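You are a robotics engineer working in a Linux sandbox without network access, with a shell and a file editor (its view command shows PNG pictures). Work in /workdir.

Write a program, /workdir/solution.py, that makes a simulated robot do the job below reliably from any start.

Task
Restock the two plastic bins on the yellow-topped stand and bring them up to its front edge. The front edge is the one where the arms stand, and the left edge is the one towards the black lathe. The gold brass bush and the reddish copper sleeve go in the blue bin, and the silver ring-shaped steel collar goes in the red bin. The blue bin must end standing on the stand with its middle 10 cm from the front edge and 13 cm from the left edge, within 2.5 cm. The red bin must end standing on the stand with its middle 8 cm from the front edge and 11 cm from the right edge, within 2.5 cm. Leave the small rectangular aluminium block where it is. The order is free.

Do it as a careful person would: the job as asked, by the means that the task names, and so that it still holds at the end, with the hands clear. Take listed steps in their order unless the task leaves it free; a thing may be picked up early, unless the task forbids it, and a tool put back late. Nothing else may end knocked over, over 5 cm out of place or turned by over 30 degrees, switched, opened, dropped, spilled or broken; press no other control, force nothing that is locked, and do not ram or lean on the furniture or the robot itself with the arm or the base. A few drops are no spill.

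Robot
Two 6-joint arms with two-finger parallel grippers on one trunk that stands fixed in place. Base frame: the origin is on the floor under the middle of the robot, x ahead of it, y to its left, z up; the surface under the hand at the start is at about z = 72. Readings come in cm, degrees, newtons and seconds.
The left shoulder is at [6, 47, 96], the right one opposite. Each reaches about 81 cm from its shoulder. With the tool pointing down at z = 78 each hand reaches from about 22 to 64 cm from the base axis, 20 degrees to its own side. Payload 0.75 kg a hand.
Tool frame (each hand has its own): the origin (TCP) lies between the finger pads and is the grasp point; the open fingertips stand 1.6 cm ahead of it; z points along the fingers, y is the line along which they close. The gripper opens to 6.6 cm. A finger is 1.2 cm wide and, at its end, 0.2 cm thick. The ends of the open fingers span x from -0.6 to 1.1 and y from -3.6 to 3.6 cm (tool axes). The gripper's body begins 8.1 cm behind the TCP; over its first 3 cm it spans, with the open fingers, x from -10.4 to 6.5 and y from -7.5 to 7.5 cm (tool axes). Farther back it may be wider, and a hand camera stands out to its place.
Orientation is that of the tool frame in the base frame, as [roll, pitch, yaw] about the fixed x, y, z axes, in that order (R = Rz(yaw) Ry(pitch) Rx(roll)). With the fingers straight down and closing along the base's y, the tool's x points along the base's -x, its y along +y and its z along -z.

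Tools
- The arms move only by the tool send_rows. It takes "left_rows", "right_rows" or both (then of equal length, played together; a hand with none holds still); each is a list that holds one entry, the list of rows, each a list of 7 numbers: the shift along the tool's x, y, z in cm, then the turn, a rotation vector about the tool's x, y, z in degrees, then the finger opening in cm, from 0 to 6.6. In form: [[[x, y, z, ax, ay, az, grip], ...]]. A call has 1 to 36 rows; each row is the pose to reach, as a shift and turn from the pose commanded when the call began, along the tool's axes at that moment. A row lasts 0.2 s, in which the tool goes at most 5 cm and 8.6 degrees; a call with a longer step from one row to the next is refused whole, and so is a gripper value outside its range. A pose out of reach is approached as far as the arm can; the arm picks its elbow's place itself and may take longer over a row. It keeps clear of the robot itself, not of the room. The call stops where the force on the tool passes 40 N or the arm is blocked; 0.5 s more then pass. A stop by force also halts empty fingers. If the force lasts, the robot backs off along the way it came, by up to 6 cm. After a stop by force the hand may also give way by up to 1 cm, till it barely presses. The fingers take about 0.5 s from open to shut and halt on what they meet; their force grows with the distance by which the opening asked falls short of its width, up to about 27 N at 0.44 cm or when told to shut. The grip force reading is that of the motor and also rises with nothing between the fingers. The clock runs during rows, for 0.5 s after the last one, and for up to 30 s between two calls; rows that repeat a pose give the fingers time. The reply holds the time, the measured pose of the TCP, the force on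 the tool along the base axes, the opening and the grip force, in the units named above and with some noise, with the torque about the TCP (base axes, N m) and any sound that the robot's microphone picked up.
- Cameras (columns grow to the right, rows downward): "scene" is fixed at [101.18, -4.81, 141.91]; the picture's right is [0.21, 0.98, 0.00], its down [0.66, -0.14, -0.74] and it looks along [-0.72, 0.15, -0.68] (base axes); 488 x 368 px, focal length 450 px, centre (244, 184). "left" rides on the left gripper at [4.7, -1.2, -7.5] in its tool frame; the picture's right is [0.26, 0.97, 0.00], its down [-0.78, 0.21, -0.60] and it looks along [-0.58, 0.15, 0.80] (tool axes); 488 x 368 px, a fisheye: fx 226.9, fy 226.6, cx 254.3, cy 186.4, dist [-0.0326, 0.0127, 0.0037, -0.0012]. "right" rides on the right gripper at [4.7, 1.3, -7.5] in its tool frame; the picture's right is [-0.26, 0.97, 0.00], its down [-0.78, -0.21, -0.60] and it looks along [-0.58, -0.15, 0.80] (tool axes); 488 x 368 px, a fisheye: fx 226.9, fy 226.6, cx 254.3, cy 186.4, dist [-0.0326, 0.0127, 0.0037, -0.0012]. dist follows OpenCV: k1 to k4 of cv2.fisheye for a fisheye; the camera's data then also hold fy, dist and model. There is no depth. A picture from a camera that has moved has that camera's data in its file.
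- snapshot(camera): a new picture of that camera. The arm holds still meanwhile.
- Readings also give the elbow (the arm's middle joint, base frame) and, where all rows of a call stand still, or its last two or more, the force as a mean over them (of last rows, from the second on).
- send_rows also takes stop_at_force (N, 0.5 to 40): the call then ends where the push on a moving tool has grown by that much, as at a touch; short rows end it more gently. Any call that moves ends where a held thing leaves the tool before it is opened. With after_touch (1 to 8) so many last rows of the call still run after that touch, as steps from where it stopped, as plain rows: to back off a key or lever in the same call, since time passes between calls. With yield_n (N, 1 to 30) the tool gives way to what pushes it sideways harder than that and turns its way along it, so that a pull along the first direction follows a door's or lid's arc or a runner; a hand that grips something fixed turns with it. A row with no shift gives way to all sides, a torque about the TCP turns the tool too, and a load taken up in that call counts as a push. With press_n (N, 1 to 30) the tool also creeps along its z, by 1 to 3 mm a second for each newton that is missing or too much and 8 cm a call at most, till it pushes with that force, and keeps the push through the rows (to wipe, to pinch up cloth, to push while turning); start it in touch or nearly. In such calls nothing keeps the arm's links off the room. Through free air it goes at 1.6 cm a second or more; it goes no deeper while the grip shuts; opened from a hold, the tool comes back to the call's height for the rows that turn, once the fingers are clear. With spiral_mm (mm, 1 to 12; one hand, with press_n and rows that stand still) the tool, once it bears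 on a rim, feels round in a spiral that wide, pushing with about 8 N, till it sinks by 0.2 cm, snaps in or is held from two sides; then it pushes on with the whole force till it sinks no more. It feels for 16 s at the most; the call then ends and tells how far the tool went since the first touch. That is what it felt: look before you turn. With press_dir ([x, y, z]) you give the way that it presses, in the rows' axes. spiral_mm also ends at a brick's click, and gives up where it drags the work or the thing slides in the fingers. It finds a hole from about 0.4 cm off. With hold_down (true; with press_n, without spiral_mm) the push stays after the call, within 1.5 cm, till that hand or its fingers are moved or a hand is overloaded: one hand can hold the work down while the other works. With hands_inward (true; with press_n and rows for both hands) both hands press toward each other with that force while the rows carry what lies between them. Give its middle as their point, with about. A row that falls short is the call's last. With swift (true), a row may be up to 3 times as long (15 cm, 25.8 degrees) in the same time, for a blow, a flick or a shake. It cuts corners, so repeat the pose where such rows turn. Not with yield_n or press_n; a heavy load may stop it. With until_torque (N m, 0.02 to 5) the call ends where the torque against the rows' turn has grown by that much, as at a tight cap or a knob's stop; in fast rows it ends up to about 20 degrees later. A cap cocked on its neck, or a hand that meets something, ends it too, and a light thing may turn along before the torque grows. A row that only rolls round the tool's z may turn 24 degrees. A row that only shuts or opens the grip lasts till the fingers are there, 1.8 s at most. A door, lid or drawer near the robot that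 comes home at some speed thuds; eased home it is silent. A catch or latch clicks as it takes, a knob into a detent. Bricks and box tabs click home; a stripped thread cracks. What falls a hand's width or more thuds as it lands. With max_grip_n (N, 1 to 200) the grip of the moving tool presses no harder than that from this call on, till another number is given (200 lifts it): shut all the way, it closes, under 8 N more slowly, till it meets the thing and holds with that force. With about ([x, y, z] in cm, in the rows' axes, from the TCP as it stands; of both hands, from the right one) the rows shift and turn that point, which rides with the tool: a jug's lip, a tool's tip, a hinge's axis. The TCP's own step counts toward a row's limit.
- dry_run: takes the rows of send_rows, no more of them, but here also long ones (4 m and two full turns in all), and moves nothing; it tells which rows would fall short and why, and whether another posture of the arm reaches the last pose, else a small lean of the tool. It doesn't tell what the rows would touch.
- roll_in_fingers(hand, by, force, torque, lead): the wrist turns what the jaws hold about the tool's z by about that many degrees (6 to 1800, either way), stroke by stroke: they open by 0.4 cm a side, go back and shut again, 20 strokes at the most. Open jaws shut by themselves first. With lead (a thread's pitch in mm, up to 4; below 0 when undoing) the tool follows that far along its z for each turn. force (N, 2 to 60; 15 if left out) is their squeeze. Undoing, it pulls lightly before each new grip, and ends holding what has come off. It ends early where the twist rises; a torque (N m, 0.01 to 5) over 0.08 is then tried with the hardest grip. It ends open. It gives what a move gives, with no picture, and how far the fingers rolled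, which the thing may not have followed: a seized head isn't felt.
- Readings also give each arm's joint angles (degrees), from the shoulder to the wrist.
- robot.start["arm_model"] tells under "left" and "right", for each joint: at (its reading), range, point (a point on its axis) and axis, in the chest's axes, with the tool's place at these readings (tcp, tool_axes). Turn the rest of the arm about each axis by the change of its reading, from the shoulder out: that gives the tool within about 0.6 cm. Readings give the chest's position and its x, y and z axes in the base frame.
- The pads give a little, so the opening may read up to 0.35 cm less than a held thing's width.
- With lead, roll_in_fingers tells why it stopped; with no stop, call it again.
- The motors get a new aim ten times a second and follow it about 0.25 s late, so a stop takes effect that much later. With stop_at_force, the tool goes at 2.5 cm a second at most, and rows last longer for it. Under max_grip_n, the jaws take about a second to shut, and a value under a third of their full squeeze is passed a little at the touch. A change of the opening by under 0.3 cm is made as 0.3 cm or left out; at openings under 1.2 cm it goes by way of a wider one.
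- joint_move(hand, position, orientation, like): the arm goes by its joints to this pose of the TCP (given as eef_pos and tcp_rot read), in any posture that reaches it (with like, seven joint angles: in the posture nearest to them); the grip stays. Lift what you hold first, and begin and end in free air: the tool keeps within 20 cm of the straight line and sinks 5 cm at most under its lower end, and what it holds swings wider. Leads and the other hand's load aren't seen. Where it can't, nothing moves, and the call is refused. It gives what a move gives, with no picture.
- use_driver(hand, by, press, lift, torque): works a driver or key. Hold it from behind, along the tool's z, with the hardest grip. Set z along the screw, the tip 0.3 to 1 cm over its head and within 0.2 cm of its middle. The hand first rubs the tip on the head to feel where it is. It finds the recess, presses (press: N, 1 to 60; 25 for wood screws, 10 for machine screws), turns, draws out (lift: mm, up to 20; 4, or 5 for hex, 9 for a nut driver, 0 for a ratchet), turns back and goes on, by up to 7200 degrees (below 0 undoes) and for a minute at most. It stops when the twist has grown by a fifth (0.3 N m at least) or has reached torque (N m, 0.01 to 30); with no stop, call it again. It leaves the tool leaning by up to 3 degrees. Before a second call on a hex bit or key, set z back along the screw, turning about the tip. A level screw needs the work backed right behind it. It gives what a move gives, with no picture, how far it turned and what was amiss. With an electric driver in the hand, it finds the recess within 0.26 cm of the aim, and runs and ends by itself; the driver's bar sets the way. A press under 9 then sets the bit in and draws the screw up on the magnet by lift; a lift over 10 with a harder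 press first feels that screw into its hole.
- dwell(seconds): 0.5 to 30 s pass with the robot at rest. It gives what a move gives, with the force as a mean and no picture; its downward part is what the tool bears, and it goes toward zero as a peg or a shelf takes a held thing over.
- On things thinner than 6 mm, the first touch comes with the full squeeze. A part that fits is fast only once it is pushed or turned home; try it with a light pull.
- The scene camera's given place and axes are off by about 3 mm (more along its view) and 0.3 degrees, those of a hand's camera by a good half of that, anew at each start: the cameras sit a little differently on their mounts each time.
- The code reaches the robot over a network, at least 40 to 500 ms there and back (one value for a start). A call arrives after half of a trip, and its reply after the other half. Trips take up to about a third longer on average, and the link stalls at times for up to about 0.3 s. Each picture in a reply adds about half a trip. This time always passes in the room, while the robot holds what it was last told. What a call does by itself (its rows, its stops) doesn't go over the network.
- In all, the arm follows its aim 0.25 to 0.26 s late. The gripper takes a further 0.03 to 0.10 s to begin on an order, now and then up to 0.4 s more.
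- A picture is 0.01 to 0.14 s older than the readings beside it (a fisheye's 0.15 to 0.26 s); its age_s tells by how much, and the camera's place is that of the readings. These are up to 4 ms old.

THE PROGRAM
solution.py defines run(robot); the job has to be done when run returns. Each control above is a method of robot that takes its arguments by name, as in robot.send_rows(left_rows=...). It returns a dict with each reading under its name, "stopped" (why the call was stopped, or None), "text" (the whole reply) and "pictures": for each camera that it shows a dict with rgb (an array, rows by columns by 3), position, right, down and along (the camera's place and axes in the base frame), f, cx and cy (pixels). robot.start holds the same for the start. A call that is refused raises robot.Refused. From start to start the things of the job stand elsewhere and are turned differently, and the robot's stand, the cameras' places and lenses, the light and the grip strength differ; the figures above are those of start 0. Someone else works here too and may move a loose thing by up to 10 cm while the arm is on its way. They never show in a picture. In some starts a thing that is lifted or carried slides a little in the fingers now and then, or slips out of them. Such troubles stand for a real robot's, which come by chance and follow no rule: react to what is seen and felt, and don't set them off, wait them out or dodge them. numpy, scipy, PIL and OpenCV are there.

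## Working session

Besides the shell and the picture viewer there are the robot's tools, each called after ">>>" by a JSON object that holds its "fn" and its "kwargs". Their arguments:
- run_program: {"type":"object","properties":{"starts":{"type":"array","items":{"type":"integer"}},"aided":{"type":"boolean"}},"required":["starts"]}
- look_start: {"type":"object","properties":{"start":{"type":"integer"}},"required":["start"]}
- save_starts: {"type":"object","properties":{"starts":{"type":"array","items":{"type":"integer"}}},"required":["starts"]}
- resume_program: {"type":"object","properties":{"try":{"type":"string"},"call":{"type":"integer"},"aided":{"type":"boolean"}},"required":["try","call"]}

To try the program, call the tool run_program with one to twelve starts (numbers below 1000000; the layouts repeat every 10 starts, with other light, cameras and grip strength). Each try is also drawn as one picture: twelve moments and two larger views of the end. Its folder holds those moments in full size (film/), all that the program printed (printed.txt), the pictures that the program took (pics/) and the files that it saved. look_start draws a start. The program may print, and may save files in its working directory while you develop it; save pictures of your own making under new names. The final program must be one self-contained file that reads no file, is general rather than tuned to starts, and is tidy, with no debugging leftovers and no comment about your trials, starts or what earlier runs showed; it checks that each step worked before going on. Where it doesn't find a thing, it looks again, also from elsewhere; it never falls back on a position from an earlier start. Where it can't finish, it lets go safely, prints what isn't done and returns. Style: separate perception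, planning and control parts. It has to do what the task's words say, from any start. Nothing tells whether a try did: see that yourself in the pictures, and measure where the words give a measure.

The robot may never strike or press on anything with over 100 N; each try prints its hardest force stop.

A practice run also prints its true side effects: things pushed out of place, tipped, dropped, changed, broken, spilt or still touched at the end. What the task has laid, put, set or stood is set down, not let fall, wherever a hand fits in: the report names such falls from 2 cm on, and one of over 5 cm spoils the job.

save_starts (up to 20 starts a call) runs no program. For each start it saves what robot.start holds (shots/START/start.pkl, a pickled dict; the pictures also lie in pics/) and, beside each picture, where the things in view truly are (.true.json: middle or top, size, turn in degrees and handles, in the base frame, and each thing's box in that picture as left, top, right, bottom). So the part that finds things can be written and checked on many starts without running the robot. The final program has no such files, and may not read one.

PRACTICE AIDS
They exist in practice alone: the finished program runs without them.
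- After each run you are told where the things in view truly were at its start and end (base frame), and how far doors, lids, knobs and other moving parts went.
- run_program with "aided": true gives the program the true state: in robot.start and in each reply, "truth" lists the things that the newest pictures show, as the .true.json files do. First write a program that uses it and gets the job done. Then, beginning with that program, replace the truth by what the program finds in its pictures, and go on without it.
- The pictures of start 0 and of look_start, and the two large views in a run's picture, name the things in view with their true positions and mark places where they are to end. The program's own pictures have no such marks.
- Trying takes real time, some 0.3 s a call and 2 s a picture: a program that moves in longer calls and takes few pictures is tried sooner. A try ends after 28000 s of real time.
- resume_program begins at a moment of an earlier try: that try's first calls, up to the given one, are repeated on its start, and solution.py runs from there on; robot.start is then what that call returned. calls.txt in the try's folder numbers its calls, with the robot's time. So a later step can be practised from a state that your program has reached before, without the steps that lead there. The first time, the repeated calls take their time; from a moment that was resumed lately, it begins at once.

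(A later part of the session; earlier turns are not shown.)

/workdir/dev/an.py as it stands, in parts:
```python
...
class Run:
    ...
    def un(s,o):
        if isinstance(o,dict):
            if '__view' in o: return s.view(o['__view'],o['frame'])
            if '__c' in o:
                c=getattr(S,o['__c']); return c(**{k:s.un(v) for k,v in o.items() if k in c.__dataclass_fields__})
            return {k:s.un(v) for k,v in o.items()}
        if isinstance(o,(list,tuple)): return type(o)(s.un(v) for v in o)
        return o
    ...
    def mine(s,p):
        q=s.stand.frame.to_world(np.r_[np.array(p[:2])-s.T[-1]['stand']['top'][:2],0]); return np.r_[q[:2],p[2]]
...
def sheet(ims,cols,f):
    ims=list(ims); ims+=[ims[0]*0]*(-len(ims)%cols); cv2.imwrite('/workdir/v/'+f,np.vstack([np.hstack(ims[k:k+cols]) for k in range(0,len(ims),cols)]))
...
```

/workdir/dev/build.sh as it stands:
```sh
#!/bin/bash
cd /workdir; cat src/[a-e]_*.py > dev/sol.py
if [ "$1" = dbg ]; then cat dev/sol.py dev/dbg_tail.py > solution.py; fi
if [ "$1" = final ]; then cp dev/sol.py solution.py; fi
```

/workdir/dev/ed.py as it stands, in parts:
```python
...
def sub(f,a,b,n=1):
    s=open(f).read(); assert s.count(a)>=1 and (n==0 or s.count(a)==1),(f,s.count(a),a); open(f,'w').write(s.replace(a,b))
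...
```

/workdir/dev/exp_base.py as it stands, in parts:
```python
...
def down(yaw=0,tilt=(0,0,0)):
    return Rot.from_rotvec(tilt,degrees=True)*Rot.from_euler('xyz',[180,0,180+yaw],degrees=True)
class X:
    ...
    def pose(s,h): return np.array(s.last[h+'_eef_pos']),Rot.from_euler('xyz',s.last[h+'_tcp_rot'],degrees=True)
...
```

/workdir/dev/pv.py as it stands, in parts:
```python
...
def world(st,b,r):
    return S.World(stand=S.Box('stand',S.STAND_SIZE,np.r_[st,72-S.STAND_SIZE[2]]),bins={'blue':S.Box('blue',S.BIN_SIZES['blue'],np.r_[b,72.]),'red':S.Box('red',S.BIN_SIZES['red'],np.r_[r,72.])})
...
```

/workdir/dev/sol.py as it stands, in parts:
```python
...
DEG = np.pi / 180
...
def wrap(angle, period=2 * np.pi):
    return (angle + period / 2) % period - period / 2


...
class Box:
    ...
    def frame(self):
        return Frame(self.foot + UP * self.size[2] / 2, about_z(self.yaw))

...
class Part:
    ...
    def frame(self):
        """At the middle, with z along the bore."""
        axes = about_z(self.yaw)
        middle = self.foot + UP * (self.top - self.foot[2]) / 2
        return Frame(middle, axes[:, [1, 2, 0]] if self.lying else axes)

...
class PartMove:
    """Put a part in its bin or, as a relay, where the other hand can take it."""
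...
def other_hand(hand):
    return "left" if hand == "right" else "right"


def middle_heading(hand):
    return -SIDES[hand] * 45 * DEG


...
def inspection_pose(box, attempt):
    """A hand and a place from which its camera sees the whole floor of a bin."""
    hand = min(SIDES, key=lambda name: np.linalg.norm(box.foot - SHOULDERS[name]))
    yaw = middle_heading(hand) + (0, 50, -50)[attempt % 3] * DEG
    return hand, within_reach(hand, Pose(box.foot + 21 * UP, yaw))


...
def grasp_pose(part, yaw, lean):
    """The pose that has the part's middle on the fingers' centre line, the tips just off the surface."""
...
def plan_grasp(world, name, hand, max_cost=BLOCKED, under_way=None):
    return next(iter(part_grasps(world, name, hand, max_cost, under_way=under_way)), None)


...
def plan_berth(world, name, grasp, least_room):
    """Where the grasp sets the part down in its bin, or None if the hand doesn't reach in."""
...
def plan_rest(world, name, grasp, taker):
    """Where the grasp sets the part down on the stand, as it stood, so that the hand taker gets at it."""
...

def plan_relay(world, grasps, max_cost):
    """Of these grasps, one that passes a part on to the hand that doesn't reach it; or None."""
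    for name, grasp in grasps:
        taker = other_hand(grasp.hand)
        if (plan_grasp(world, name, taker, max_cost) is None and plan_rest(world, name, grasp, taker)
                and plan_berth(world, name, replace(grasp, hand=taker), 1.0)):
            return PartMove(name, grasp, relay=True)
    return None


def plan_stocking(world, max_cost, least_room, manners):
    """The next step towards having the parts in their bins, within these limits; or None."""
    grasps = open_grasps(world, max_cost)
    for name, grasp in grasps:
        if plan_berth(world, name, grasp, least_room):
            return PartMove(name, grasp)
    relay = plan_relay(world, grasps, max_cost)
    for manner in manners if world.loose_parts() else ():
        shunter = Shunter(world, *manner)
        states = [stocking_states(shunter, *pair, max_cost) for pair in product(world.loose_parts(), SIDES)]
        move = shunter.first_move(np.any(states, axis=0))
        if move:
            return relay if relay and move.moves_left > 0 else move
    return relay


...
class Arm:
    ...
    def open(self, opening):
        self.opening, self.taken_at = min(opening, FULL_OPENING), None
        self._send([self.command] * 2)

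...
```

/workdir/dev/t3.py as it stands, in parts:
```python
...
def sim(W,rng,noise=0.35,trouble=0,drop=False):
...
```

```bash
cd /workdir/dev; export OMP_NUM_THREADS=1 OPENBLAS_NUM_THREADS=1; cat > /tmp/q.py <<'E'
import sys; sys.path.insert(0,'/workdir/dev')
from an import *
r=Run('013_start5544')
np.set_printoptions(precision=1,suppress=True)
for i,e in enumerate(r.L):
    if e[0]=='fn' and e[1].startswith('plan'):
        w=r.un(e[2])[0]; st=r.un(e[3])
        print(i,e[1],{k:(v.foot[:2],round(v.yaw/S.DEG)) for k,v in w.bins.items()},{k[:2]:v.foot[:2] for k,v in w.parts.items()},w.block.foot[:2], len(w.failed))
        if st: print('    ',type(st).__name__,st.grasp.hand,st.grasp.pose.point,round(st.grasp.pose.yaw/S.DEG),round(st.grasp.pose.lean/S.DEG),getattr(st,'relay',None),getattr(st,'path',None))
    if e[0]=='call' and e[4].get('stopped'): print(i,e[4]['stopped'])
print(r.stand)
E
python /tmp/q.py
```

```text
21 plan_step {'blue': (array([ 61.9, -10.0]), 0), 'red': (array([ 61.8,  20.5]), 0)} {'br': array([ 38.9,  27.0]), 'co': array([ 42.1,   5.5]), 'st': array([39.4, -8.1])} [ 62.0   6.4] 0
     PartMove left [39.3 -7.9 74.2] -60 24 False None
59 plan_step {'blue': (array([ 61.9, -10.0]), 0), 'red': (array([ 61.8,  20.5]), 0)} {'br': array([ 38.9,  27.1]), 'co': array([ 42.1,   5.5]), 'st': array([ 42.8, -14.1])} [ 62.0   6.4] 1
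     BinMove right [ 54.1 -10.0  78.1] 90 22 None [[ 56.9 -13.0  72.0]]
123 plan_step {'blue': (array([ 56.6, -13.0]), -1), 'red': (array([ 61.9,  20.5]), 0)} {'br': array([ 38.9,  27.1]), 'co': array([ 42.1,   5.5]), 'st': array([ 42.8, -14.1])} [ 62.0   6.3] 1
     PartMove right [ 42.1   5.6  74.2] 60 24 False None
188 plan_step {'blue': (array([ 56.6, -13.0]), -1), 'red': (array([ 61.9,  20.5]), 0)} {'co': array([ 59.7, -15.2]), 'br': array([ 39.0,  27.1]), 'st': array([ 42.8, -14.2])} [ 62.0   6.3] 1
     BinMove left [ 56.1  20.5  77.1] -90 0 None [[ 50.9  20.5  72.0]
 [ 49.9  13.0  72.0]
 [ 38.9   8.5  72.0]
 [ 36.9   2.5  72.0]]
252 plan_step {'blue': (array([ 56.6, -13.0]), -1), 'red': (array([ 37.0,   2.5]), 0)} {'co': array([ 59.7, -15.0]), 'br': array([ 39.0,  27.1]), 'st': array([ 42.8, -14.1])} [ 62.1   6.3] 1
     PartMove right [ 43.1 -14.0  74.0] 15 0 False None
317 plan_step {'blue': (array([ 56.6, -13.0]), -1), 'red': (array([ 37.0,   2.4]), 1)} {'co': array([ 59.7, -15.1]), 'st': array([ 36.2,   1.4]), 'br': array([ 39.0,  27.1])} [ 62.1   6.3] 1
     PartMove left [ 39.2  26.9  74.0] -30 0 True None
382 plan_step {'blue': (array([ 56.6, -13.0]), -1), 'red': (array([ 37.0,   2.5]), 1)} {'co': array([ 59.7, -15.0]), 'st': array([ 36.2,   1.4]), 'br': array([ 48.6,   7.9])} [ 62.1   6.3] 1
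     PartMove left [ 48.8   7.8  74.0] -15 0 True None
447 plan_step {'blue': (array([ 56.6, -13.0]), -1), 'red': (array([ 37.0,   2.5]), 1)} {'co': array([ 59.6, -15.1]), 'st': array([ 36.2,   1.5]), 'br': array([ 48.7,   8.2])} [ 62.1   6.3] 1
     PartMove left [ 49.0   8.1  74.0] -15 0 True None
512 plan_step {'blue': (array([ 56.6, -13.0]), -1), 'red': (array([ 37.0,   2.5]), 1)} {'co': array([ 59.7, -15.0]), 'st': array([ 36.2,   1.4]), 'br': array([ 48.9,   7.8])} [ 62.1   6.3] 1
     PartMove left [ 49.1   7.8  74.1] 0 8 True None
577 plan_step {'blue': (array([ 56.6, -13.0]), -1), 'red': (array([ 37.0,   2.5]), 1)} {'co': array([ 59.7, -15.0]), 'st': array([ 36.2,   1.4]), 'br': array([ 47.8,   5.1])} [ 62.1   6.2] 1
     BinMove left [ 42.8   2.5  77.1] -89 0 None [[ 36.0  19.0  72.0]]
642 plan_step {'blue': (array([ 56.6, -13.0]), -1), 'red': (array([ 36.2,  16.7]), 1)} {'co': array([ 59.7, -15.0]), 'st': array([ 35.4,  15.8]), 'br': array([ 47.8,   5.2])} [ 62.1   6.3] 2
     BinMove left [ 42.0  16.8  77.1] -89 0 None [[ 36.2  19.7  72.0]]
706 plan_step {'blue': (array([ 56.6, -12.9]), -1), 'red': (array([ 36.2,  19.9]), 0)} {'co': array([ 59.7, -15.0]), 'st': array([ 35.3,  18.9]), 'br': array([ 47.8,   5.2])} [ 62.1   6.3] 2
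     PartMove right [ 47.6   5.1  74.2] 30 32 False None
735 stopped in row 10 (right hand): the held thing left the tool; the commanded pose is now the measured one
755 plan_step {'blue': (array([ 56.7, -12.9]), -1), 'red': (array([ 36.2,  19.9]), 0)} {'co': array([ 59.7, -15.0]), 'st': array([ 35.4,  18.9]), 'br': array([ 40.0,   8.6])} [ 62.1   6.3] 3
     PartMove right [ 39.9   8.5  74.2] 75 24 False None
820 plan_step {'blue': (array([ 56.6, -12.9]), -1), 'red': (array([ 36.2,  19.9]), 0)} {'co': array([ 59.7, -15.0]), 'st': array([ 35.4,  18.9]), 'br': array([56.7, -8.8])} [ 62.1   6.3] 3
     BinMove left [ 36.2  27.7  77.1] 0 12 None [[ 36.1  -8.6  72.0]
 [ 32.1 -14.6  72.0]]
896 plan_step {'blue': (array([ 56.6, -13.0]), -2), 'red': (array([ 32.0, -14.3]), 0)} {'co': array([ 59.7, -15.1]), 'st': array([ 31.2, -15.2]), 'br': array([56.8, -8.7])} [ 62.1   6.3] 3
     BinMove right [ 56.3 -22.8  78.1] -2 22 None [[49.6 -8.5 72.0]
 [48.6  6.5 72.0]
 [39.7 11.0 72.0]]
960 plan_step {'blue': (array([ 39.8,  10.8]), 0), 'red': (array([ 32.2, -14.4]), 0)} {'co': array([ 42.8,   8.7]), 'st': array([ 31.5, -15.3]), 'br': array([ 39.8,  15.0])} [ 62.2   6.3] 3
     BinMove left [ 47.6  10.8  78.1] -90 0 None [[ 39.8  16.8  72.0]]
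1024 plan_step {'blue': (array([ 39.9,  16.8]), 0), 'red': (array([ 32.1, -14.3]), 0)} {'co': array([ 43.0,  14.5]), 'st': array([ 31.4, -15.2]), 'br': array([ 40.0,  21.0])} [ 62.2   6.3] 3
     BinMove right [ 37.9 -14.3  77.1] 90 0 None [[37.7 -9.2 72.0]]
1088 plan_step {'blue': (array([ 39.9,  16.9]), 0), 'red': (array([37.8, -9.3]), 0)} {'co': array([ 43.1,  14.6]), 'st': array([ 37.0, -10.3]), 'br': array([ 40.0,  21.0])} [ 62.2   6.4] 3
Box(name='stand', size=(40.0, 50.0, 2.2), foot=array([ 49.8,   4.8,  69.8]), yaw=np.float64(-0.0019531660621619398))
```

```bash
cd /workdir/dev; export OMP_NUM_THREADS=1 OPENBLAS_NUM_THREADS=1; cat ed.py; cat t3.py; cp sol.py sol_run013.py
python - <<'E'
p='/workdir/src/c_planning.py'; s=open(p).read()
old=s[s.index('def plan_relay'):s.index('def plan_stocking')]
new='''def after_resting(world, name, rest):
    """The world as it will be once the pose rest has set a part down."""
    part = world.parts[name]
    foot = part.foot + rest.point - grasp_pose(part, rest.yaw, rest.lean).point
    return replace(world, parts={**world.parts, name: replace(part, foot=foot)})


def plan_relay(world, grasps, max_cost):
    """Of these grasps, one that passes a part on to the hand that doesn't reach it; or None."""
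    for name, grasp in grasps:
        taker = other_hand(grasp.hand)
        if plan_grasp(world, name, taker, max_cost) or not plan_berth(world, name, replace(grasp, hand=taker), 1.0):
            continue
        rest = plan_rest(world, name, grasp, taker)
        if rest and plan_grasp(after_resting(world, name, rest), name, taker, max_cost):
            return PartMove(name, grasp, relay=True)
    return None


'''
new=new.replace('''        if plan_grasp(world, name, taker, max_cost) or not plan_berth(world, name, replace(grasp, hand=taker), 1.0):
            continue
        rest = plan_rest(world, name, grasp, taker)
        if rest and plan_grasp(after_resting(world, name, rest), name, taker, max_cost):
            return PartMove(name, grasp, relay=True)
''','''        if plan_grasp(world, name, taker, max_cost):
            continue
        rest = plan_rest(world, name, grasp, taker)
        if (rest and plan_grasp(after_resting(world, name, rest), name, taker, max_cost)
                and plan_berth(world, name, replace(grasp, hand=taker), 1.0)):
            return PartMove(name, grasp, relay=True)
''')
open(p,'w').write(s.replace(old,new))
E
./build.sh dbg; python an.py '013_start252' '013_start596'
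```

```text
A,B,C,D,E=['/workdir/src/'+n+'.py' for n in('a_model','b_perception','c_planning','d_control','e_job')]
def sub(f,a,b,n=1):
    s=open(f).read(); assert s.count(a)>=1 and (n==0 or s.count(a)==1),(f,s.count(a),a); open(f,'w').write(s.replace(a,b))
def between(f,a,b,new):
    s=open(f).read(); i=s.index(a); j=len(s) if b is None else s.index(b,i); open(f,'w').write(s[:i]+new+s[j:])
import sys; sys.path.insert(0,'/workdir/dev')
from t1 import *
from dataclasses import replace
from multiprocessing import Pool
cv2.setNumThreads(1)
def world_of(T):
    f=lambda t:np.r_[t['centre'][:2],72.]
    W=S.World(stand=S.Box('stand',S.STAND_SIZE,np.r_[T['yellow stand top']['top'][:2],72-S.STAND_SIZE[2]]),block=S.Box('block',S.BLOCK_SIZE,f(T['aluminium block'])))
    W.bins={c:S.Box(c,S.BIN_SIZES[c],f(T[c])) for c in S.BIN_SIZES}; W.parts={n:S.Part(n,f(T[n])) for n in S.PART_SIZES}
    return W
def rim(t):
    if isinstance(t,S.Part): return t.outline(t.foot+[.01,0,100],.3)[0]
    return t.outline(t.foot+[0,0,100],.3)[0]
def free(W,t,inbin=False):
    P=rim(t)
    if W.stand.gap(P).max()>0: return False
    for o in S.obstacles(W,t.name,'platform'):
        if inbin and o.name in S.BIN_SIZES and o.gap(P).max()<-S.WALL: continue
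        if t.name in S.BIN_SIZES and o.name in S.PART_SIZES and W.bin_at(o.foot)==t.name: continue
        if o.gap(P).min()<.2 or t.gap(o.foot)<0: return False
    return True
def disturb(W,rng,name,drop):
    for _ in range(200):
        t=W.parts.get(name) or W.bins[name]; n=replace(t,foot=t.foot+S.heading(rng.uniform(0,7))*rng.uniform(4,25 if drop else 10))
        if drop and name in W.parts: n=replace(n,lying=bool(rng.random()<.6 and name!='steel collar'),yaw=rng.uniform(0,3.14),foot=np.r_[n.foot[:2],S.resting_height(W,n.foot)])
        if drop==2 and name in W.parts:
            d=S.unit(n.foot-t.foot)*[1,1,0]; n=replace(n,foot=t.foot)
            while free(W,replace(n,foot=n.foot+.3*d)): n=replace(n,foot=n.foot+.3*d)
            n=replace(n,foot=n.foot-d*rng.uniform(0,1)**2*3)
        if drop and name in W.bins: n=replace(t,foot=t.foot+(n.foot-t.foot)/3,yaw=t.yaw+rng.normal(0,.25))
        if free(W,n,drop and name in W.parts):
            if name in W.parts: W.parts[name]=n
            else: W.put_bin(n)
            return
def sim(W,rng,noise=0.35,trouble=0,drop=False):
    out=[]; when=rng.integers(0,5) if trouble else -1
    for k in range(18):
        st=S.plan_step(W)
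        if st is None: break
        if k==when and drop==2 and isinstance(st,S.BinMove): when+=1
        if k==when: disturb(W,rng,getattr(st,'name',None) or st.colour,drop); out.append('*'); continue
        g=st.grasp; tag=f'{g.hand[0].upper()}'+(f'~{g.pose.lean/S.DEG:.0f}' if g.pose.lean else '')
        if isinstance(st,S.PartMove):
            p=S.plan_rest(W,st.name,g,S.other_hand(g.hand)) if st.relay else S.plan_berth(W,st.name,g,0)
            q=p.frame.to_world([.3,0,1]); W.parts[st.name]=replace(W.parts[st.name],foot=np.r_[q[:2]+rng.normal(0,noise/2,2),72 if st.relay else 72.4],yaw=W.parts[st.name].yaw+p.yaw-g.pose.yaw)
            out.append(f'{st.name[:2]}{">" if st.relay else ""}:{tag}'+(f'(c{g.cost:.1f})' if g.cost>2.5 else ''))
        else:
            b=W.bins[st.colour]; W.put_bin(replace(b,foot=st.path[-1]+np.r_[rng.normal(0,noise,2),0],yaw=st.yaw+rng.normal(0,noise*3*S.DEG)))
            e=W.stand.frame.to_local(st.path[-1])[:2]+[20,25]
            out.append(f'{st.colour.upper()[0]}:{tag}'+('^' if st.lift>3 else '')+f'x{len(st.path)}>'+('G' if W.miss(st.colour)<1.2 else f'{e[0]:.0f},{e[1]:.0f}'))
    ok=all(W.is_stocked(n) for n in S.HOMES) and all(W.miss(c)<=1.25 for c in W.bins)
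    return ok,out
def one(a):
    s,tr,drop=a; t0=time.time(); W=world_of({**truth(s%10+10),**truth(s%10)}); ok,out=sim(W,np.random.default_rng(s),trouble=tr,drop=drop)
    if not ok: pickle.dump(W,open(f'/tmp/w{s}.pkl','wb'))
    return s,ok,time.time()-t0,out
if __name__=='__main__':
    a,b,tr,drop=map(int,sys.argv[1:5])
    with Pool(2) as p: R=p.map(one,[(s,tr,drop) for s in range(a,b)],1)
    for s,ok,t,out in R:
        if b-a<=10 or not ok or len(out)>11: print(s,ok,'%.0fs'%t,*out)
    print('ok',sum(r[1] for r in R),'of',len(R),'steps',np.mean([len(r[3]) for r in R]))
013_start252 S4 | #21 br:R~0 c0.0 a a a S4 | #86 co:R~8 c0.5 a a a S4 | #151 st:L~32 c2.0 a a a a a !!#191 left hand doesn't line up with the steel colla S4 | #207 st:L~32 c2.0 a a a a a S4 | #284 BLUEx3:R~0 c11.0 S4 | #348 REDx4:L~12 c12.0 S4 | #412 BLUEx1:L~0 c10.0 S4 I3 I1
013_start596 S4[#20 bl1.3] | #21 br:R~8 c0.5 a a a STOP c22 !!#51 right arm was stopped: stopped in row 8 (right S3[#69 br0.1L] | #70 br:R~16 c1.5 a#85:0.7L a#91:0.3L a#97:0.2L a#103:0.2L STOP c45 SOUND c45 !!#106 right arm was stopped: stopped in row 10 (righ S4[#124 br0.1L] | #125 br:R~8 c1.0 a#140:0.2L a#146:0.3L a#152:0.3L S4[#189 br0.1L] | #190 st:L~24 c1.5 a a a S4[#254 br0.0L] | #255 co:R~32 c2.0 a a a S4[#319 br0.1L] | #320 REDx3:L~0 c10.0 S4[#383 br0.0L] | #384 REDx1:R~0 c10.0 S4 | #448 BLUEx4:R~0 c10.0 S4[#511 br0.2L] | #512 REDx1:R~0 c10.0 S4[#575 br0.2L] I1 I2 !!#599 brass bush isn't in the blue bin S4[#612 br0.6L] I1 I2 !!#636 brass bush isn't in the blue bin S3 S3 S2 S4[#688 br0.1L] I3[#700 br0.5L] I2
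```

```bash
cd /workdir/dev; export OMP_NUM_THREADS=1 OPENBLAS_NUM_THREADS=1; cat > /tmp/q.py <<'E'
import sys; sys.path.insert(0,'/workdir/dev')
from an import *
np.set_printoptions(precision=2,suppress=True)
r=Run('013_start252')
for i in range(150,245):
    e=r.L[i]
    if e[0]=='fn' and e[1]=='find_again':
        a=r.un(e[2]); p=r.un(e[3]); R=r.R[i]
        print(i,'part',p.foot,'cam',a[0].frame.origin,'eef',R['left_eef_pos'],R['left_tcp_rot'],R['left_contact_force'], r.mine(np.array(r.T[i]['steel collar']['centre'])))
    if e[0]=='fn' and e[1]=='plan_step':
        st=r.un(e[3]); print(st)
for i,e in enumerate(r.L):
    if e[0]=='fn' and e[1]=='find_small_things' and len(e[2][0])==1: print(i,{k:v.foot for k,v in r.un(e[3]).items()})
r=Run('013_start596')
ims=[]
for i,e in enumerate(r.L):
    if e[0]=='fn' and e[1]=='find_small_things' and len(e[2][0])==1:
        v=r.un(e[2])[0][0]; print(i,{k:v.foot for k,v in r.un(e[3]).items()}, r.un(e[2])[2:] )
        ims.append(np.clip(v.rgb[...,::-1],0,255).astype(np.uint8))
sheet(ims[::2],3,'q.png')
E
python /tmp/q.py; cat /workdir/runs/013_start596/printed.txt | tail
```

```text
PartMove(name='steel collar', grasp=Grasp(hand='left', pose=Pose(point=array([43.38, -7.55, 74.17]), yaw=np.float64(-0.7812505365682504), lean=np.float64(0.5585053606381855)), opening=np.float64(6.2), cost=np.float64(2.0377730546204056)), relay=False)
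166 part [43.55 -8.01 72.00] cam [36.45 -3.47 86.69] eef [43.06, -7.78, 82.65] [-178.2, 31.9, 133.9] [4.1, -6.3, 6.0] [43.69 -7.80 72.90]
172 part [43.49 -7.87 72.00] cam [36.80 -2.88 81.63] eef [43.58, -6.92, 77.74] [-179.9, 31.5, 134.2] [0.8, -1.4, 3.9] [43.69 -7.80 72.90]
178 part [43.67 -7.93 72.00] cam [36.64 -2.58 77.94] eef [43.43, -6.64, 73.87] [-179.5, 30.8, 134.8] [-12.1, 18.6, 6.6] [43.69 -7.80 72.90]
184 part [43.61 -7.99 72.00] cam [37.02 -2.65 77.81] eef [43.84, -6.69, 73.78] [-179.9, 31.1, 134.6] [-12.3, 20.7, 7.6] [43.69 -7.80 72.90]
190 part [43.67 -7.93 72.00] cam [36.90 -2.75 77.82] eef [43.81, -6.78, 73.76] [179.9, 31.1, 134.8] [-12.1, 20.2, 8.1] [43.69 -7.80 72.90]
PartMove(name='steel collar', grasp=Grasp(hand='left', pose=Pose(point=array([43.32, -7.54, 74.17]), yaw=np.float64(-0.7812505365682504), lean=np.float64(0.5585053606381855)), opening=np.float64(6.2), cost=np.float64(2.0379031466346977)), relay=False)
222 part [43.49 -8.00 72.08] cam [36.64 -3.18 86.61] eef [43.3, -7.45, 82.57] [-178.0, 31.9, 134.2] [5.6, -6.7, 5.1] [43.69 -7.80 72.90]
228 part [43.49 -7.88 72.00] cam [36.61 -2.76 81.51] eef [43.39, -6.82, 77.56] [180.0, 31.3, 134.2] [-6.2, 11.7, 5.1] [43.69 -7.80 72.90]
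234 part [43.61 -7.94 72.00] cam [36.61 -2.79 77.82] eef [43.44, -6.86, 73.81] [-179.8, 30.9, 134.4] [-12.3, 20.0, 7.6] [43.69 -7.80 72.90]
240 part [43.69 -8.02 71.92] cam [36.76 -2.80 77.91] eef [43.58, -6.89, 73.89] [-179.7, 30.9, 134.5] [-13.3, 20.9, 6.8] [43.69 -7.80 72.90]
487 {'brass bush': array([ 32.05,  13.21,  72.40]), 'copper sleeve': array([ 38.80,  14.58,  72.40]), 'block': array([ 61.30,   2.77,  72.00])}
498 {'steel collar': array([34.89, -8.12, 72.40])}
587 {'copper sleeve': array([ 31.79,   8.95,  72.40])} (['brass bush', 'copper sleeve'],)
598 {'steel collar': array([ 33.86, -18.02,  72.40]), 'block': array([60.48, -0.76, 72.00])} (['steel collar'],)
624 {'copper sleeve': array([ 31.79,   8.95,  72.40])} (['copper sleeve', 'brass bush'],)
635 {'steel collar': array([ 33.86, -18.02,  72.40]), 'block': array([60.49, -0.95, 72.00])} (['steel collar'],)
700 {'brass bush': array([40.05, -1.95, 72.40]), 'copper sleeve': array([ 31.79,   9.02,  72.40]), 'steel collar': array([ 33.88, -17.89,  72.40])} (['copper sleeve', 'brass bush'],)
711 {'copper sleeve': array([ 31.81,   8.95,  72.40]), 'steel collar': array([ 33.79, -18.05,  72.40])} (['steel collar'],)
Looking again: the right arm was stopped: stopped in row 8 (right hand): the held thing left the tool; the commanded pose is now the measured one
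Looking again: the right arm was stopped: stopped in row 10 (right hand): the held thing left the tool; the commanded pose is now the measured one
Looking again: the brass bush isn't in the blue bin
Looking again: the brass bush isn't in the blue bin
Both bins are stocked and stand at the front edge.
```

View /workdir/v/q.png

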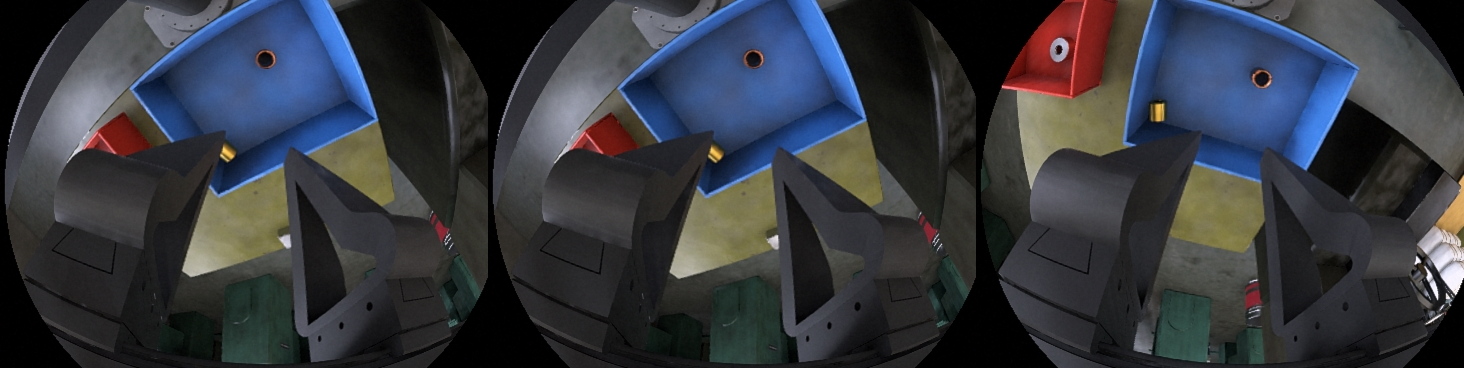

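```bash
cd /workdir/dev; export OMP_NUM_THREADS=1 OPENBLAS_NUM_THREADS=1; python - <<'E'
from ed import *
sub(C,'''    """A hand and a place from which its camera sees the whole floor of a bin."""''','''    """A hand and a place from which its camera sees the floor of a bin: square to it at first, then turned."""''')
sub(C,'''    yaw = middle_heading(hand) + (0, 50, -50)[attempt % 3] * DEG
''','''    yaw = middle_heading(hand) + wrap(box.yaw + attempt * 60 * DEG - middle_heading(hand), np.pi)
''')
E
./build.sh dbg; awk 'length>112' sol.py; time python t3.py 0 10 0 0; time python t3.py 10 70 1 0
```

```text
0 True 7s st:L~16 B:Rx1>17,14 co:L br:L B:Lx2>9,38 R:Lx4>G B:Lx1>G
1 True 4s co:L br:L st:L B:Lx2>6,40 R:Lx3>G B:Lx1>G
2 True 5s br:R co:R~8 st:L~32 B:Rx3>5,34 R:L~12x4>G B:Lx1>G
3 True 4s br:R st:L~8 co:R~16 R:Lx2>3,11 B:Rx4>G R:Rx1>G
4 True 9s st:L~24 B:R~22x1>26,9 co:R~24 B:Rx2>11,21 br:L B:Lx1>5,41 R:L~12x3>G B:Lx1>G
5 True 4s co:R br:R~16 st:L~32 R:L~12x2>2,9 B:R~22x3>G R:Rx1>G
6 True 4s br:R~8 st:L~24 co:R~32 R:L~22x3>7,12 B:R~12x5>G R:Rx1>G
7 True 8s st:L B:R~12x3>22,20 br:L co:L~-16 B:Lx2>9,38 R:Lx4>G B:Lx1>G
8 True 5s st:L co:R~24 br:R~24 R:Lx2>3,13 B:L~22x3>G R:Rx1>G
9 True 7s co:R~16 st:L~-16 B:Rx1>18,17 br:L B:Lx2>9,37 R:L~12x4>G B:Lx1>G
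ok 10 of 10 steps 6.5
ok 60 of 60 steps 7.5
real	0m31.648s
user	0m56.623s
sys	0m0.193s

real	3m41.061s
user	7m11.891s
sys	0m0.603s
```

```bash
cd /workdir/dev; export OMP_NUM_THREADS=1 OPENBLAS_NUM_THREADS=1; time python t3.py 100 160 1 1; time python t3.py 200 250 1 2
```

```text
ok 60 of 60 steps 7.466666666666667
ok 50 of 50 steps 7.26
real	3m52.460s
user	7m33.150s
sys	0m0.635s

real	2m52.449s
user	5m36.534s
sys	0m0.490s
```

```bash
cd /workdir/dev; export OMP_NUM_THREADS=1 OPENBLAS_NUM_THREADS=1; cat > /tmp/q.py <<'E'
import sys; sys.path.insert(0,'/workdir/dev')
from an import *
import t3
r=Run('013_start5544')
for i in (317,382):
    w=r.un(r.L[i][2])[0]; print(i,t3.sim(w,np.random.default_rng(1)))
E
python /tmp/q.py; ./build.sh final; cd ..; python -c "import solution; print('import ok')"; awk 'length>112' solution.py; grep -n -i -E "truth|pickle|open\(|debug|trial|start [0-9]|savez|imwrite" solution.py; python -m pyflakes solution.py 2>&1 | head; rm -rf __pycache__; cp solution.py dev/final_v2.py; tail -5 solution.py
```

```text
317 (True, ['R:Lx2>21,36', 'B:Rx1>8,15', 'br:L', 'B:Lx2>4,40', 'R:L~12x2>G', 'B:Lx1>G'])
382 (True, ['R:Lx1>6,36', 'B:Rx2>5,15', 'br:L', 'R:L~22x2>21,14', 'B:Lx2>G', 'R:Rx1>G'])
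import ok
1458:    def open(self, opening):
1464:        self.open(0.0)
1488:            self.open(max(release_opening(self.width), WALL_OPENING))
1555:        arm.open(grasp.opening)
1628:                arm.open(grasp.opening)
python3.13: No module named pyflakes
            print(f"Not done: {left}." if left else "Both bins are stocked and stand at the front edge.")


def run(robot):
    Job(robot).run()
```

>>> {"fn": "run_program", "kwargs": {"starts": [20310,31421,42532,53643,64754,75865,86976,97087,108198,119209], "aided": false}}

```text
start 20310: the program ran to its end; ended at 375 s after 214 calls; force stops 0; side effects: block was pushed out of place; picture: runs/014_start20310/film.png
truly, at the start (base frame, cm): brass bush middle [42.9, 9.8, 73.2], turned -102.0 degrees; tray top [47.4, -6.5, 72.4], turned 0.0 degrees; copper sleeve middle [35.5, 22.0, 73.6], turned 169.0 degrees; steel collar middle [30.6, -10.9, 72.9], turned 76.0 degrees; tray top [50.0, 24.2, 72.4], turned 0.0 degrees; parts bin middle [47.4, -6.5, 76.0], turned 0.0 degrees; yellow stand top top [40.0, 5.0, 72.0], turned -90.0 degrees; parts bin middle [50.0, 24.2, 75.5], turned 0.0 degrees; aluminium block middle [56.0, 11.8, 73.0], turned -90.0 degrees
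truly, at the end (base frame, cm): brass bush middle [29.6, 15.8, 73.6], turned -99.0 degrees; tray top [29.2, 17.4, 72.4], turned 0.0 degrees; copper sleeve middle [28.0, 23.0, 74.0], turned 124.0 degrees; steel collar middle [29.4, -8.7, 73.3], turned 136.0 degrees; tray top [28.2, -8.9, 72.4], turned 0.0 degrees; parts bin middle [29.2, 17.4, 76.0], turned 0.0 degrees; yellow stand top top [40.0, 5.0, 72.0], turned -90.0 degrees; parts bin middle [28.2, -8.9, 75.5], turned 0.0 degrees
Looking again: the red bin isn't where it was expected
Both bins are stocked and stand at the front edge.

start 31421: the program ran to its end; ended at 280 s after 186 calls; force stops 0; side effects: none; picture: runs/014_start31421/film.png
truly, at the start (base frame, cm): brass bush middle [36.9, 21.1, 73.2], turned 155.0 degrees; tray top [50.5, 2.1, 72.4], turned 0.0 degrees; copper sleeve middle [30.2, 25.0, 73.6], turned -59.0 degrees; steel collar middle [42.7, 15.9, 72.9], turned 105.0 degrees; tray top [55.7, 28.8, 72.4], turned 0.0 degrees; parts bin middle [50.5, 2.1, 76.0], turned 0.0 degrees; yellow stand top top [45.0, 10.0, 72.0], turned -90.0 degrees; parts bin middle [55.7, 28.8, 75.5], turned 0.0 degrees; aluminium block middle [61.0, 16.2, 73.0], turned -90.0 degrees
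truly, at the end (base frame, cm): brass bush middle [37.3, 21.9, 73.6], turned 151.0 degrees; tray top [35.2, 21.9, 72.4], turned 0.0 degrees; copper sleeve middle [33.2, 26.9, 74.0], turned -105.0 degrees; steel collar middle [32.0, -3.9, 73.3], turned 179.0 degrees; tray top [32.6, -4.2, 72.4], turned -2.0 degrees; parts bin middle [35.2, 21.9, 76.0], turned 0.0 degrees; yellow stand top top [45.0, 10.0, 72.0], turned -90.0 degrees; parts bin middle [32.6, -4.2, 75.5], turned -2.0 degrees
Both bins are stocked and stand at the front edge.

start 42532: the program ran to its end; ended at 311 s after 187 calls; force stops 0; side effects: none; picture: runs/014_start42532/film.png
truly, at the start (base frame, cm): brass bush middle [27.5, -1.6, 73.2], turned -146.0 degrees; tray top [56.4, -11.1, 72.4], turned 0.0 degrees; copper sleeve middle [36.4, 3.2, 73.6], turned -113.0 degrees; steel collar middle [43.6, -7.5, 72.9], turned 119.0 degrees; tray top [54.6, 15.0, 72.4], turned 0.0 degrees; parts bin middle [56.4, -11.1, 76.0], turned 0.0 degrees; yellow stand top top [45.0, 5.0, 72.0], turned -90.0 degrees; parts bin middle [54.6, 15.0, 75.5], turned 0.0 degrees; aluminium block middle [61.0, 3.2, 73.0], turned -90.0 degrees
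truly, at the end (base frame, cm): brass bush middle [32.3, 13.8, 73.6], turned 154.0 degrees; tray top [35.4, 16.9, 72.4], turned 1.0 degrees; copper sleeve middle [38.6, 15.1, 74.0], turned -150.0 degrees; steel collar middle [34.2, -8.7, 73.3], turned 165.0 degrees; tray top [32.7, -9.0, 72.4], turned 0.0 degrees; parts bin middle [35.4, 16.9, 76.0], turned 1.0 degrees; yellow stand top top [45.0, 5.0, 72.0], turned -90.0 degrees; parts bin middle [32.7, -9.0, 75.5], turned 0.0 degrees
Both bins are stocked and stand at the front edge.

start 53643: the program ran to its end; ended at 298 s after 188 calls; force stops 0; side effects: none; picture: runs/014_start53643/film.png
truly, at the start (base frame, cm): brass bush middle [30.0, -5.7, 73.2], turned -92.0 degrees; tray top [48.9, -15.8, 72.4], turned 0.0 degrees; copper sleeve middle [39.0, 5.0, 73.6], turned 5.0 degrees; steel collar middle [38.6, -1.9, 72.9], turned 137.0 degrees; tray top [52.3, 16.4, 72.4], turned 0.0 degrees; parts bin middle [48.9, -15.8, 76.0], turned 0.0 degrees; yellow stand top top [45.0, 0.0, 72.0], turned -90.0 degrees; parts bin middle [52.3, 16.4, 75.5], turned 0.0 degrees; aluminium block middle [58.0, 1.5, 73.0], turned -90.0 degrees
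truly, at the end (base frame, cm): brass bush middle [34.8, 9.8, 73.6], turned -107.0 degrees; tray top [34.8, 11.8, 72.4], turned 0.0 degrees; copper sleeve middle [37.7, 15.6, 74.0], turned -10.0 degrees; steel collar middle [33.8, -13.5, 73.3], turned -163.0 degrees; tray top [33.1, -13.8, 72.4], turned 0.0 degrees; parts bin middle [34.8, 11.8, 76.0], turned 0.0 degrees; yellow stand top top [45.0, 0.0, 72.0], turned -90.0 degrees; parts bin middle [33.1, -13.8, 75.5], turned 0.0 degrees
Both bins are stocked and stand at the front edge.

start 64754: the program ran to its end; ended at 329 s after 233 calls; force stops 1, the hardest at 40 N; side effects: none; picture: runs/014_start64754/film.png
truly, at the start (base frame, cm): brass bush middle [39.2, 27.2, 73.2], turned -110.0 degrees; tray top [62.2, -9.9, 72.4], turned 0.0 degrees; copper sleeve middle [42.4, 5.5, 73.6], turned -138.0 degrees; steel collar middle [39.7, -8.0, 72.9], turned -133.0 degrees; tray top [62.1, 20.6, 72.4], turned 0.0 degrees; parts bin middle [62.2, -9.9, 76.0], turned 0.0 degrees; yellow stand top top [50.0, 5.0, 72.0], turned -90.0 degrees; parts bin middle [62.1, 20.6, 75.5], turned 0.0 degrees; aluminium block middle [62.3, 6.5, 73.0], turned -90.0 degrees
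truly, at the end (base frame, cm): brass bush middle [39.9, 19.2, 73.6], turned -124.0 degrees; tray top [40.2, 17.0, 72.4], turned -1.0 degrees; copper sleeve middle [41.8, 13.2, 74.0], turned 162.0 degrees; steel collar middle [39.1, -7.9, 73.3], turned -79.0 degrees; tray top [37.9, -9.2, 72.4], turned 0.0 degrees; parts bin middle [40.2, 17.0, 76.0], turned -1.0 degrees; yellow stand top top [50.0, 5.0, 72.0], turned -90.0 degrees; parts bin middle [37.9, -9.2, 75.5], turned 0.0 degrees
Looking again: the blue bin isn't where it was expected
Both bins are stocked and stand at the front edge.

start 75865: the program ran to its end; ended at 278 s after 201 calls; force stops 0; side effects: none; picture: runs/014_start75865/film.png
truly, at the start (base frame, cm): brass bush middle [37.8, 5.9, 73.2], turned 27.0 degrees; tray top [57.4, -12.8, 72.4], turned 0.0 degrees; copper sleeve middle [31.9, -4.2, 73.6], turned -80.0 degrees; steel collar middle [39.2, -12.9, 72.9], turned 148.0 degrees; tray top [62.4, 20.3, 72.4], turned 0.0 degrees; parts bin middle [57.4, -12.8, 76.0], turned 0.0 degrees; yellow stand top top [50.0, 5.0, 72.0], turned -90.0 degrees; parts bin middle [62.4, 20.3, 75.5], turned 0.0 degrees; aluminium block middle [66.0, 1.9, 73.0], turned -90.0 degrees
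truly, at the end (base frame, cm): brass bush middle [43.7, 16.3, 73.6], turned -14.0 degrees; tray top [40.0, 17.1, 72.4], turned 0.0 degrees; copper sleeve middle [36.8, 13.9, 74.0], turned -140.0 degrees; steel collar middle [38.2, -8.0, 73.3], turned -165.0 degrees; tray top [38.1, -9.1, 72.4], turned 0.0 degrees; parts bin middle [40.0, 17.1, 76.0], turned 0.0 degrees; yellow stand top top [50.0, 5.0, 72.0], turned -90.0 degrees; parts bin middle [38.1, -9.1, 75.5], turned 0.0 degrees
Looking again: the brass bush isn't where it was seen
Both bins are stocked and stand at the front edge.

start 86976: the program ran to its end; ended at 282 s after 214 calls; force stops 0; side effects: none; picture: runs/014_start86976/film.png
truly, at the start (base frame, cm): brass bush middle [36.4, 4.1, 73.2], turned -125.0 degrees; tray top [58.9, -14.5, 72.4], turned 0.0 degrees; copper sleeve middle [43.9, 7.9, 73.6], turned -29.0 degrees; steel collar middle [30.9, -11.8, 72.9], turned 64.0 degrees; tray top [57.9, 12.5, 72.4], turned 0.0 degrees; parts bin middle [58.9, -14.5, 76.0], turned 0.0 degrees; yellow stand top top [45.0, -5.0, 72.0], turned -90.0 degrees; parts bin middle [57.9, 12.5, 75.5], turned 0.0 degrees; aluminium block middle [61.0, -0.6, 73.0], turned -90.0 degrees
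truly, at the end (base frame, cm): brass bush middle [37.7, 5.2, 73.6], turned -159.0 degrees; tray top [34.7, 6.9, 72.4], turned 0.0 degrees; copper sleeve middle [32.6, 9.1, 74.0], turned -4.0 degrees; steel collar middle [33.2, -18.1, 73.3], turned 137.0 degrees; tray top [33.1, -18.9, 72.4], turned -1.0 degrees; parts bin middle [34.7, 6.9, 76.0], turned 0.0 degrees; yellow stand top top [45.0, -5.0, 72.0], turned -90.0 degrees; parts bin middle [33.1, -18.9, 75.5], turned -1.0 degrees
Both bins are stocked and stand at the front edge.

start 97087: the program ran to its end; ended at 377 s after 257 calls; force stops 0; side effects: none; picture: runs/014_start97087/film.png
truly, at the start (base frame, cm): brass bush middle [27.5, 3.6, 73.2], turned 10.0 degrees; tray top [53.9, -2.9, 72.4], turned 0.0 degrees; copper sleeve middle [22.9, 18.4, 73.6], turned 143.0 degrees; steel collar middle [35.5, 3.1, 72.9], turned 140.0 degrees; tray top [55.4, 22.6, 72.4], turned 0.0 degrees; parts bin middle [53.9, -2.9, 76.0], turned 0.0 degrees; yellow stand top top [40.0, 5.0, 72.0], turned -90.0 degrees; parts bin middle [55.4, 22.6, 75.5], turned 0.0 degrees; aluminium block middle [56.0, 10.9, 73.0], turned -90.0 degrees
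truly, at the end (base frame, cm): brass bush middle [28.7, 20.6, 73.6], turned -5.0 degrees; tray top [29.3, 17.7, 72.4], turned -1.0 degrees; copper sleeve middle [30.0, 12.3, 74.0], turned 61.0 degrees; steel collar middle [28.3, -9.1, 73.3], turned -162.0 degrees; tray top [27.5, -9.0, 72.4], turned 0.0 degrees; parts bin middle [29.3, 17.7, 76.0], turned -1.0 degrees; yellow stand top top [40.0, 5.0, 72.0], turned -90.0 degrees; parts bin middle [27.5, -9.0, 75.5], turned 0.0 degrees
Looking again: the steel collar isn't where it was seen
Both bins are stocked and stand at the front edge.

start 108198: the program ran to its end; ended at 311 s after 229 calls; force stops 0; side effects: none; picture: runs/014_start108198/film.png
truly, at the start (base frame, cm): brass bush middle [34.7, 11.6, 73.2], turned -144.0 degrees; tray top [54.0, -3.6, 72.4], turned 0.0 degrees; copper sleeve middle [39.3, 7.1, 73.6], turned -163.0 degrees; steel collar middle [41.1, 13.2, 72.9], turned 27.0 degrees; tray top [57.0, 25.4, 72.4], turned 0.0 degrees; parts bin middle [54.0, -3.6, 76.0], turned 0.0 degrees; yellow stand top top [45.0, 10.0, 72.0], turned -90.0 degrees; parts bin middle [57.0, 25.4, 75.5], turned 0.0 degrees; aluminium block middle [57.5, 11.5, 73.0], turned -90.0 degrees
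truly, at the end (base frame, cm): brass bush middle [33.1, 21.5, 73.6], turned -115.0 degrees; tray top [35.0, 21.9, 72.4], turned 0.0 degrees; copper sleeve middle [38.0, 17.7, 74.0], turned 134.0 degrees; steel collar middle [33.4, -3.4, 73.3], turned 0.0 degrees; tray top [33.2, -3.7, 72.4], turned 2.0 degrees; parts bin middle [35.0, 21.9, 76.0], turned 0.0 degrees; yellow stand top top [45.0, 10.0, 72.0], turned -90.0 degrees; parts bin middle [33.2, -3.7, 75.5], turned 2.0 degrees
Looking again: the copper sleeve isn't where it was seen
Looking again: the right hand doesn't line up with the copper sleeve
Both bins are stocked and stand at the front edge.

start 119209: the program ran to its end; ended at 320 s after 203 calls; force stops 0; side effects: none; picture: runs/014_start119209/film.png
truly, at the start (base frame, cm): brass bush middle [27.8, 27.5, 73.2], turned -135.0 degrees; tray top [47.7, -11.6, 72.4], turned 0.0 degrees; copper sleeve middle [28.8, 11.3, 73.6], turned 177.0 degrees; steel collar middle [23.1, 3.0, 72.9], turned -100.0 degrees; tray top [50.2, 20.9, 72.4], turned 0.0 degrees; parts bin middle [47.7, -11.6, 76.0], turned 0.0 degrees; yellow stand top top [40.0, 5.0, 72.0], turned -90.0 degrees; parts bin middle [50.2, 20.9, 75.5], turned 0.0 degrees; aluminium block middle [56.0, 9.0, 73.0], turned -90.0 degrees
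truly, at the end (base frame, cm): brass bush middle [28.0, 20.7, 73.6], turned 180.0 degrees; tray top [28.9, 16.9, 72.4], turned 1.0 degrees; copper sleeve middle [28.8, 14.8, 74.0], turned 164.0 degrees; steel collar middle [27.0, -9.2, 73.3], turned -104.0 degrees; tray top [27.3, -9.6, 72.4], turned -1.0 degrees; parts bin middle [28.9, 16.9, 76.0], turned 1.0 degrees; yellow stand top top [40.0, 5.0, 72.0], turned -90.0 degrees; parts bin middle [27.3, -9.6, 75.5], turned -1.0 degrees
Looking again: the copper sleeve isn't where it was seen
Both bins are stocked and stand at the front edge.
```

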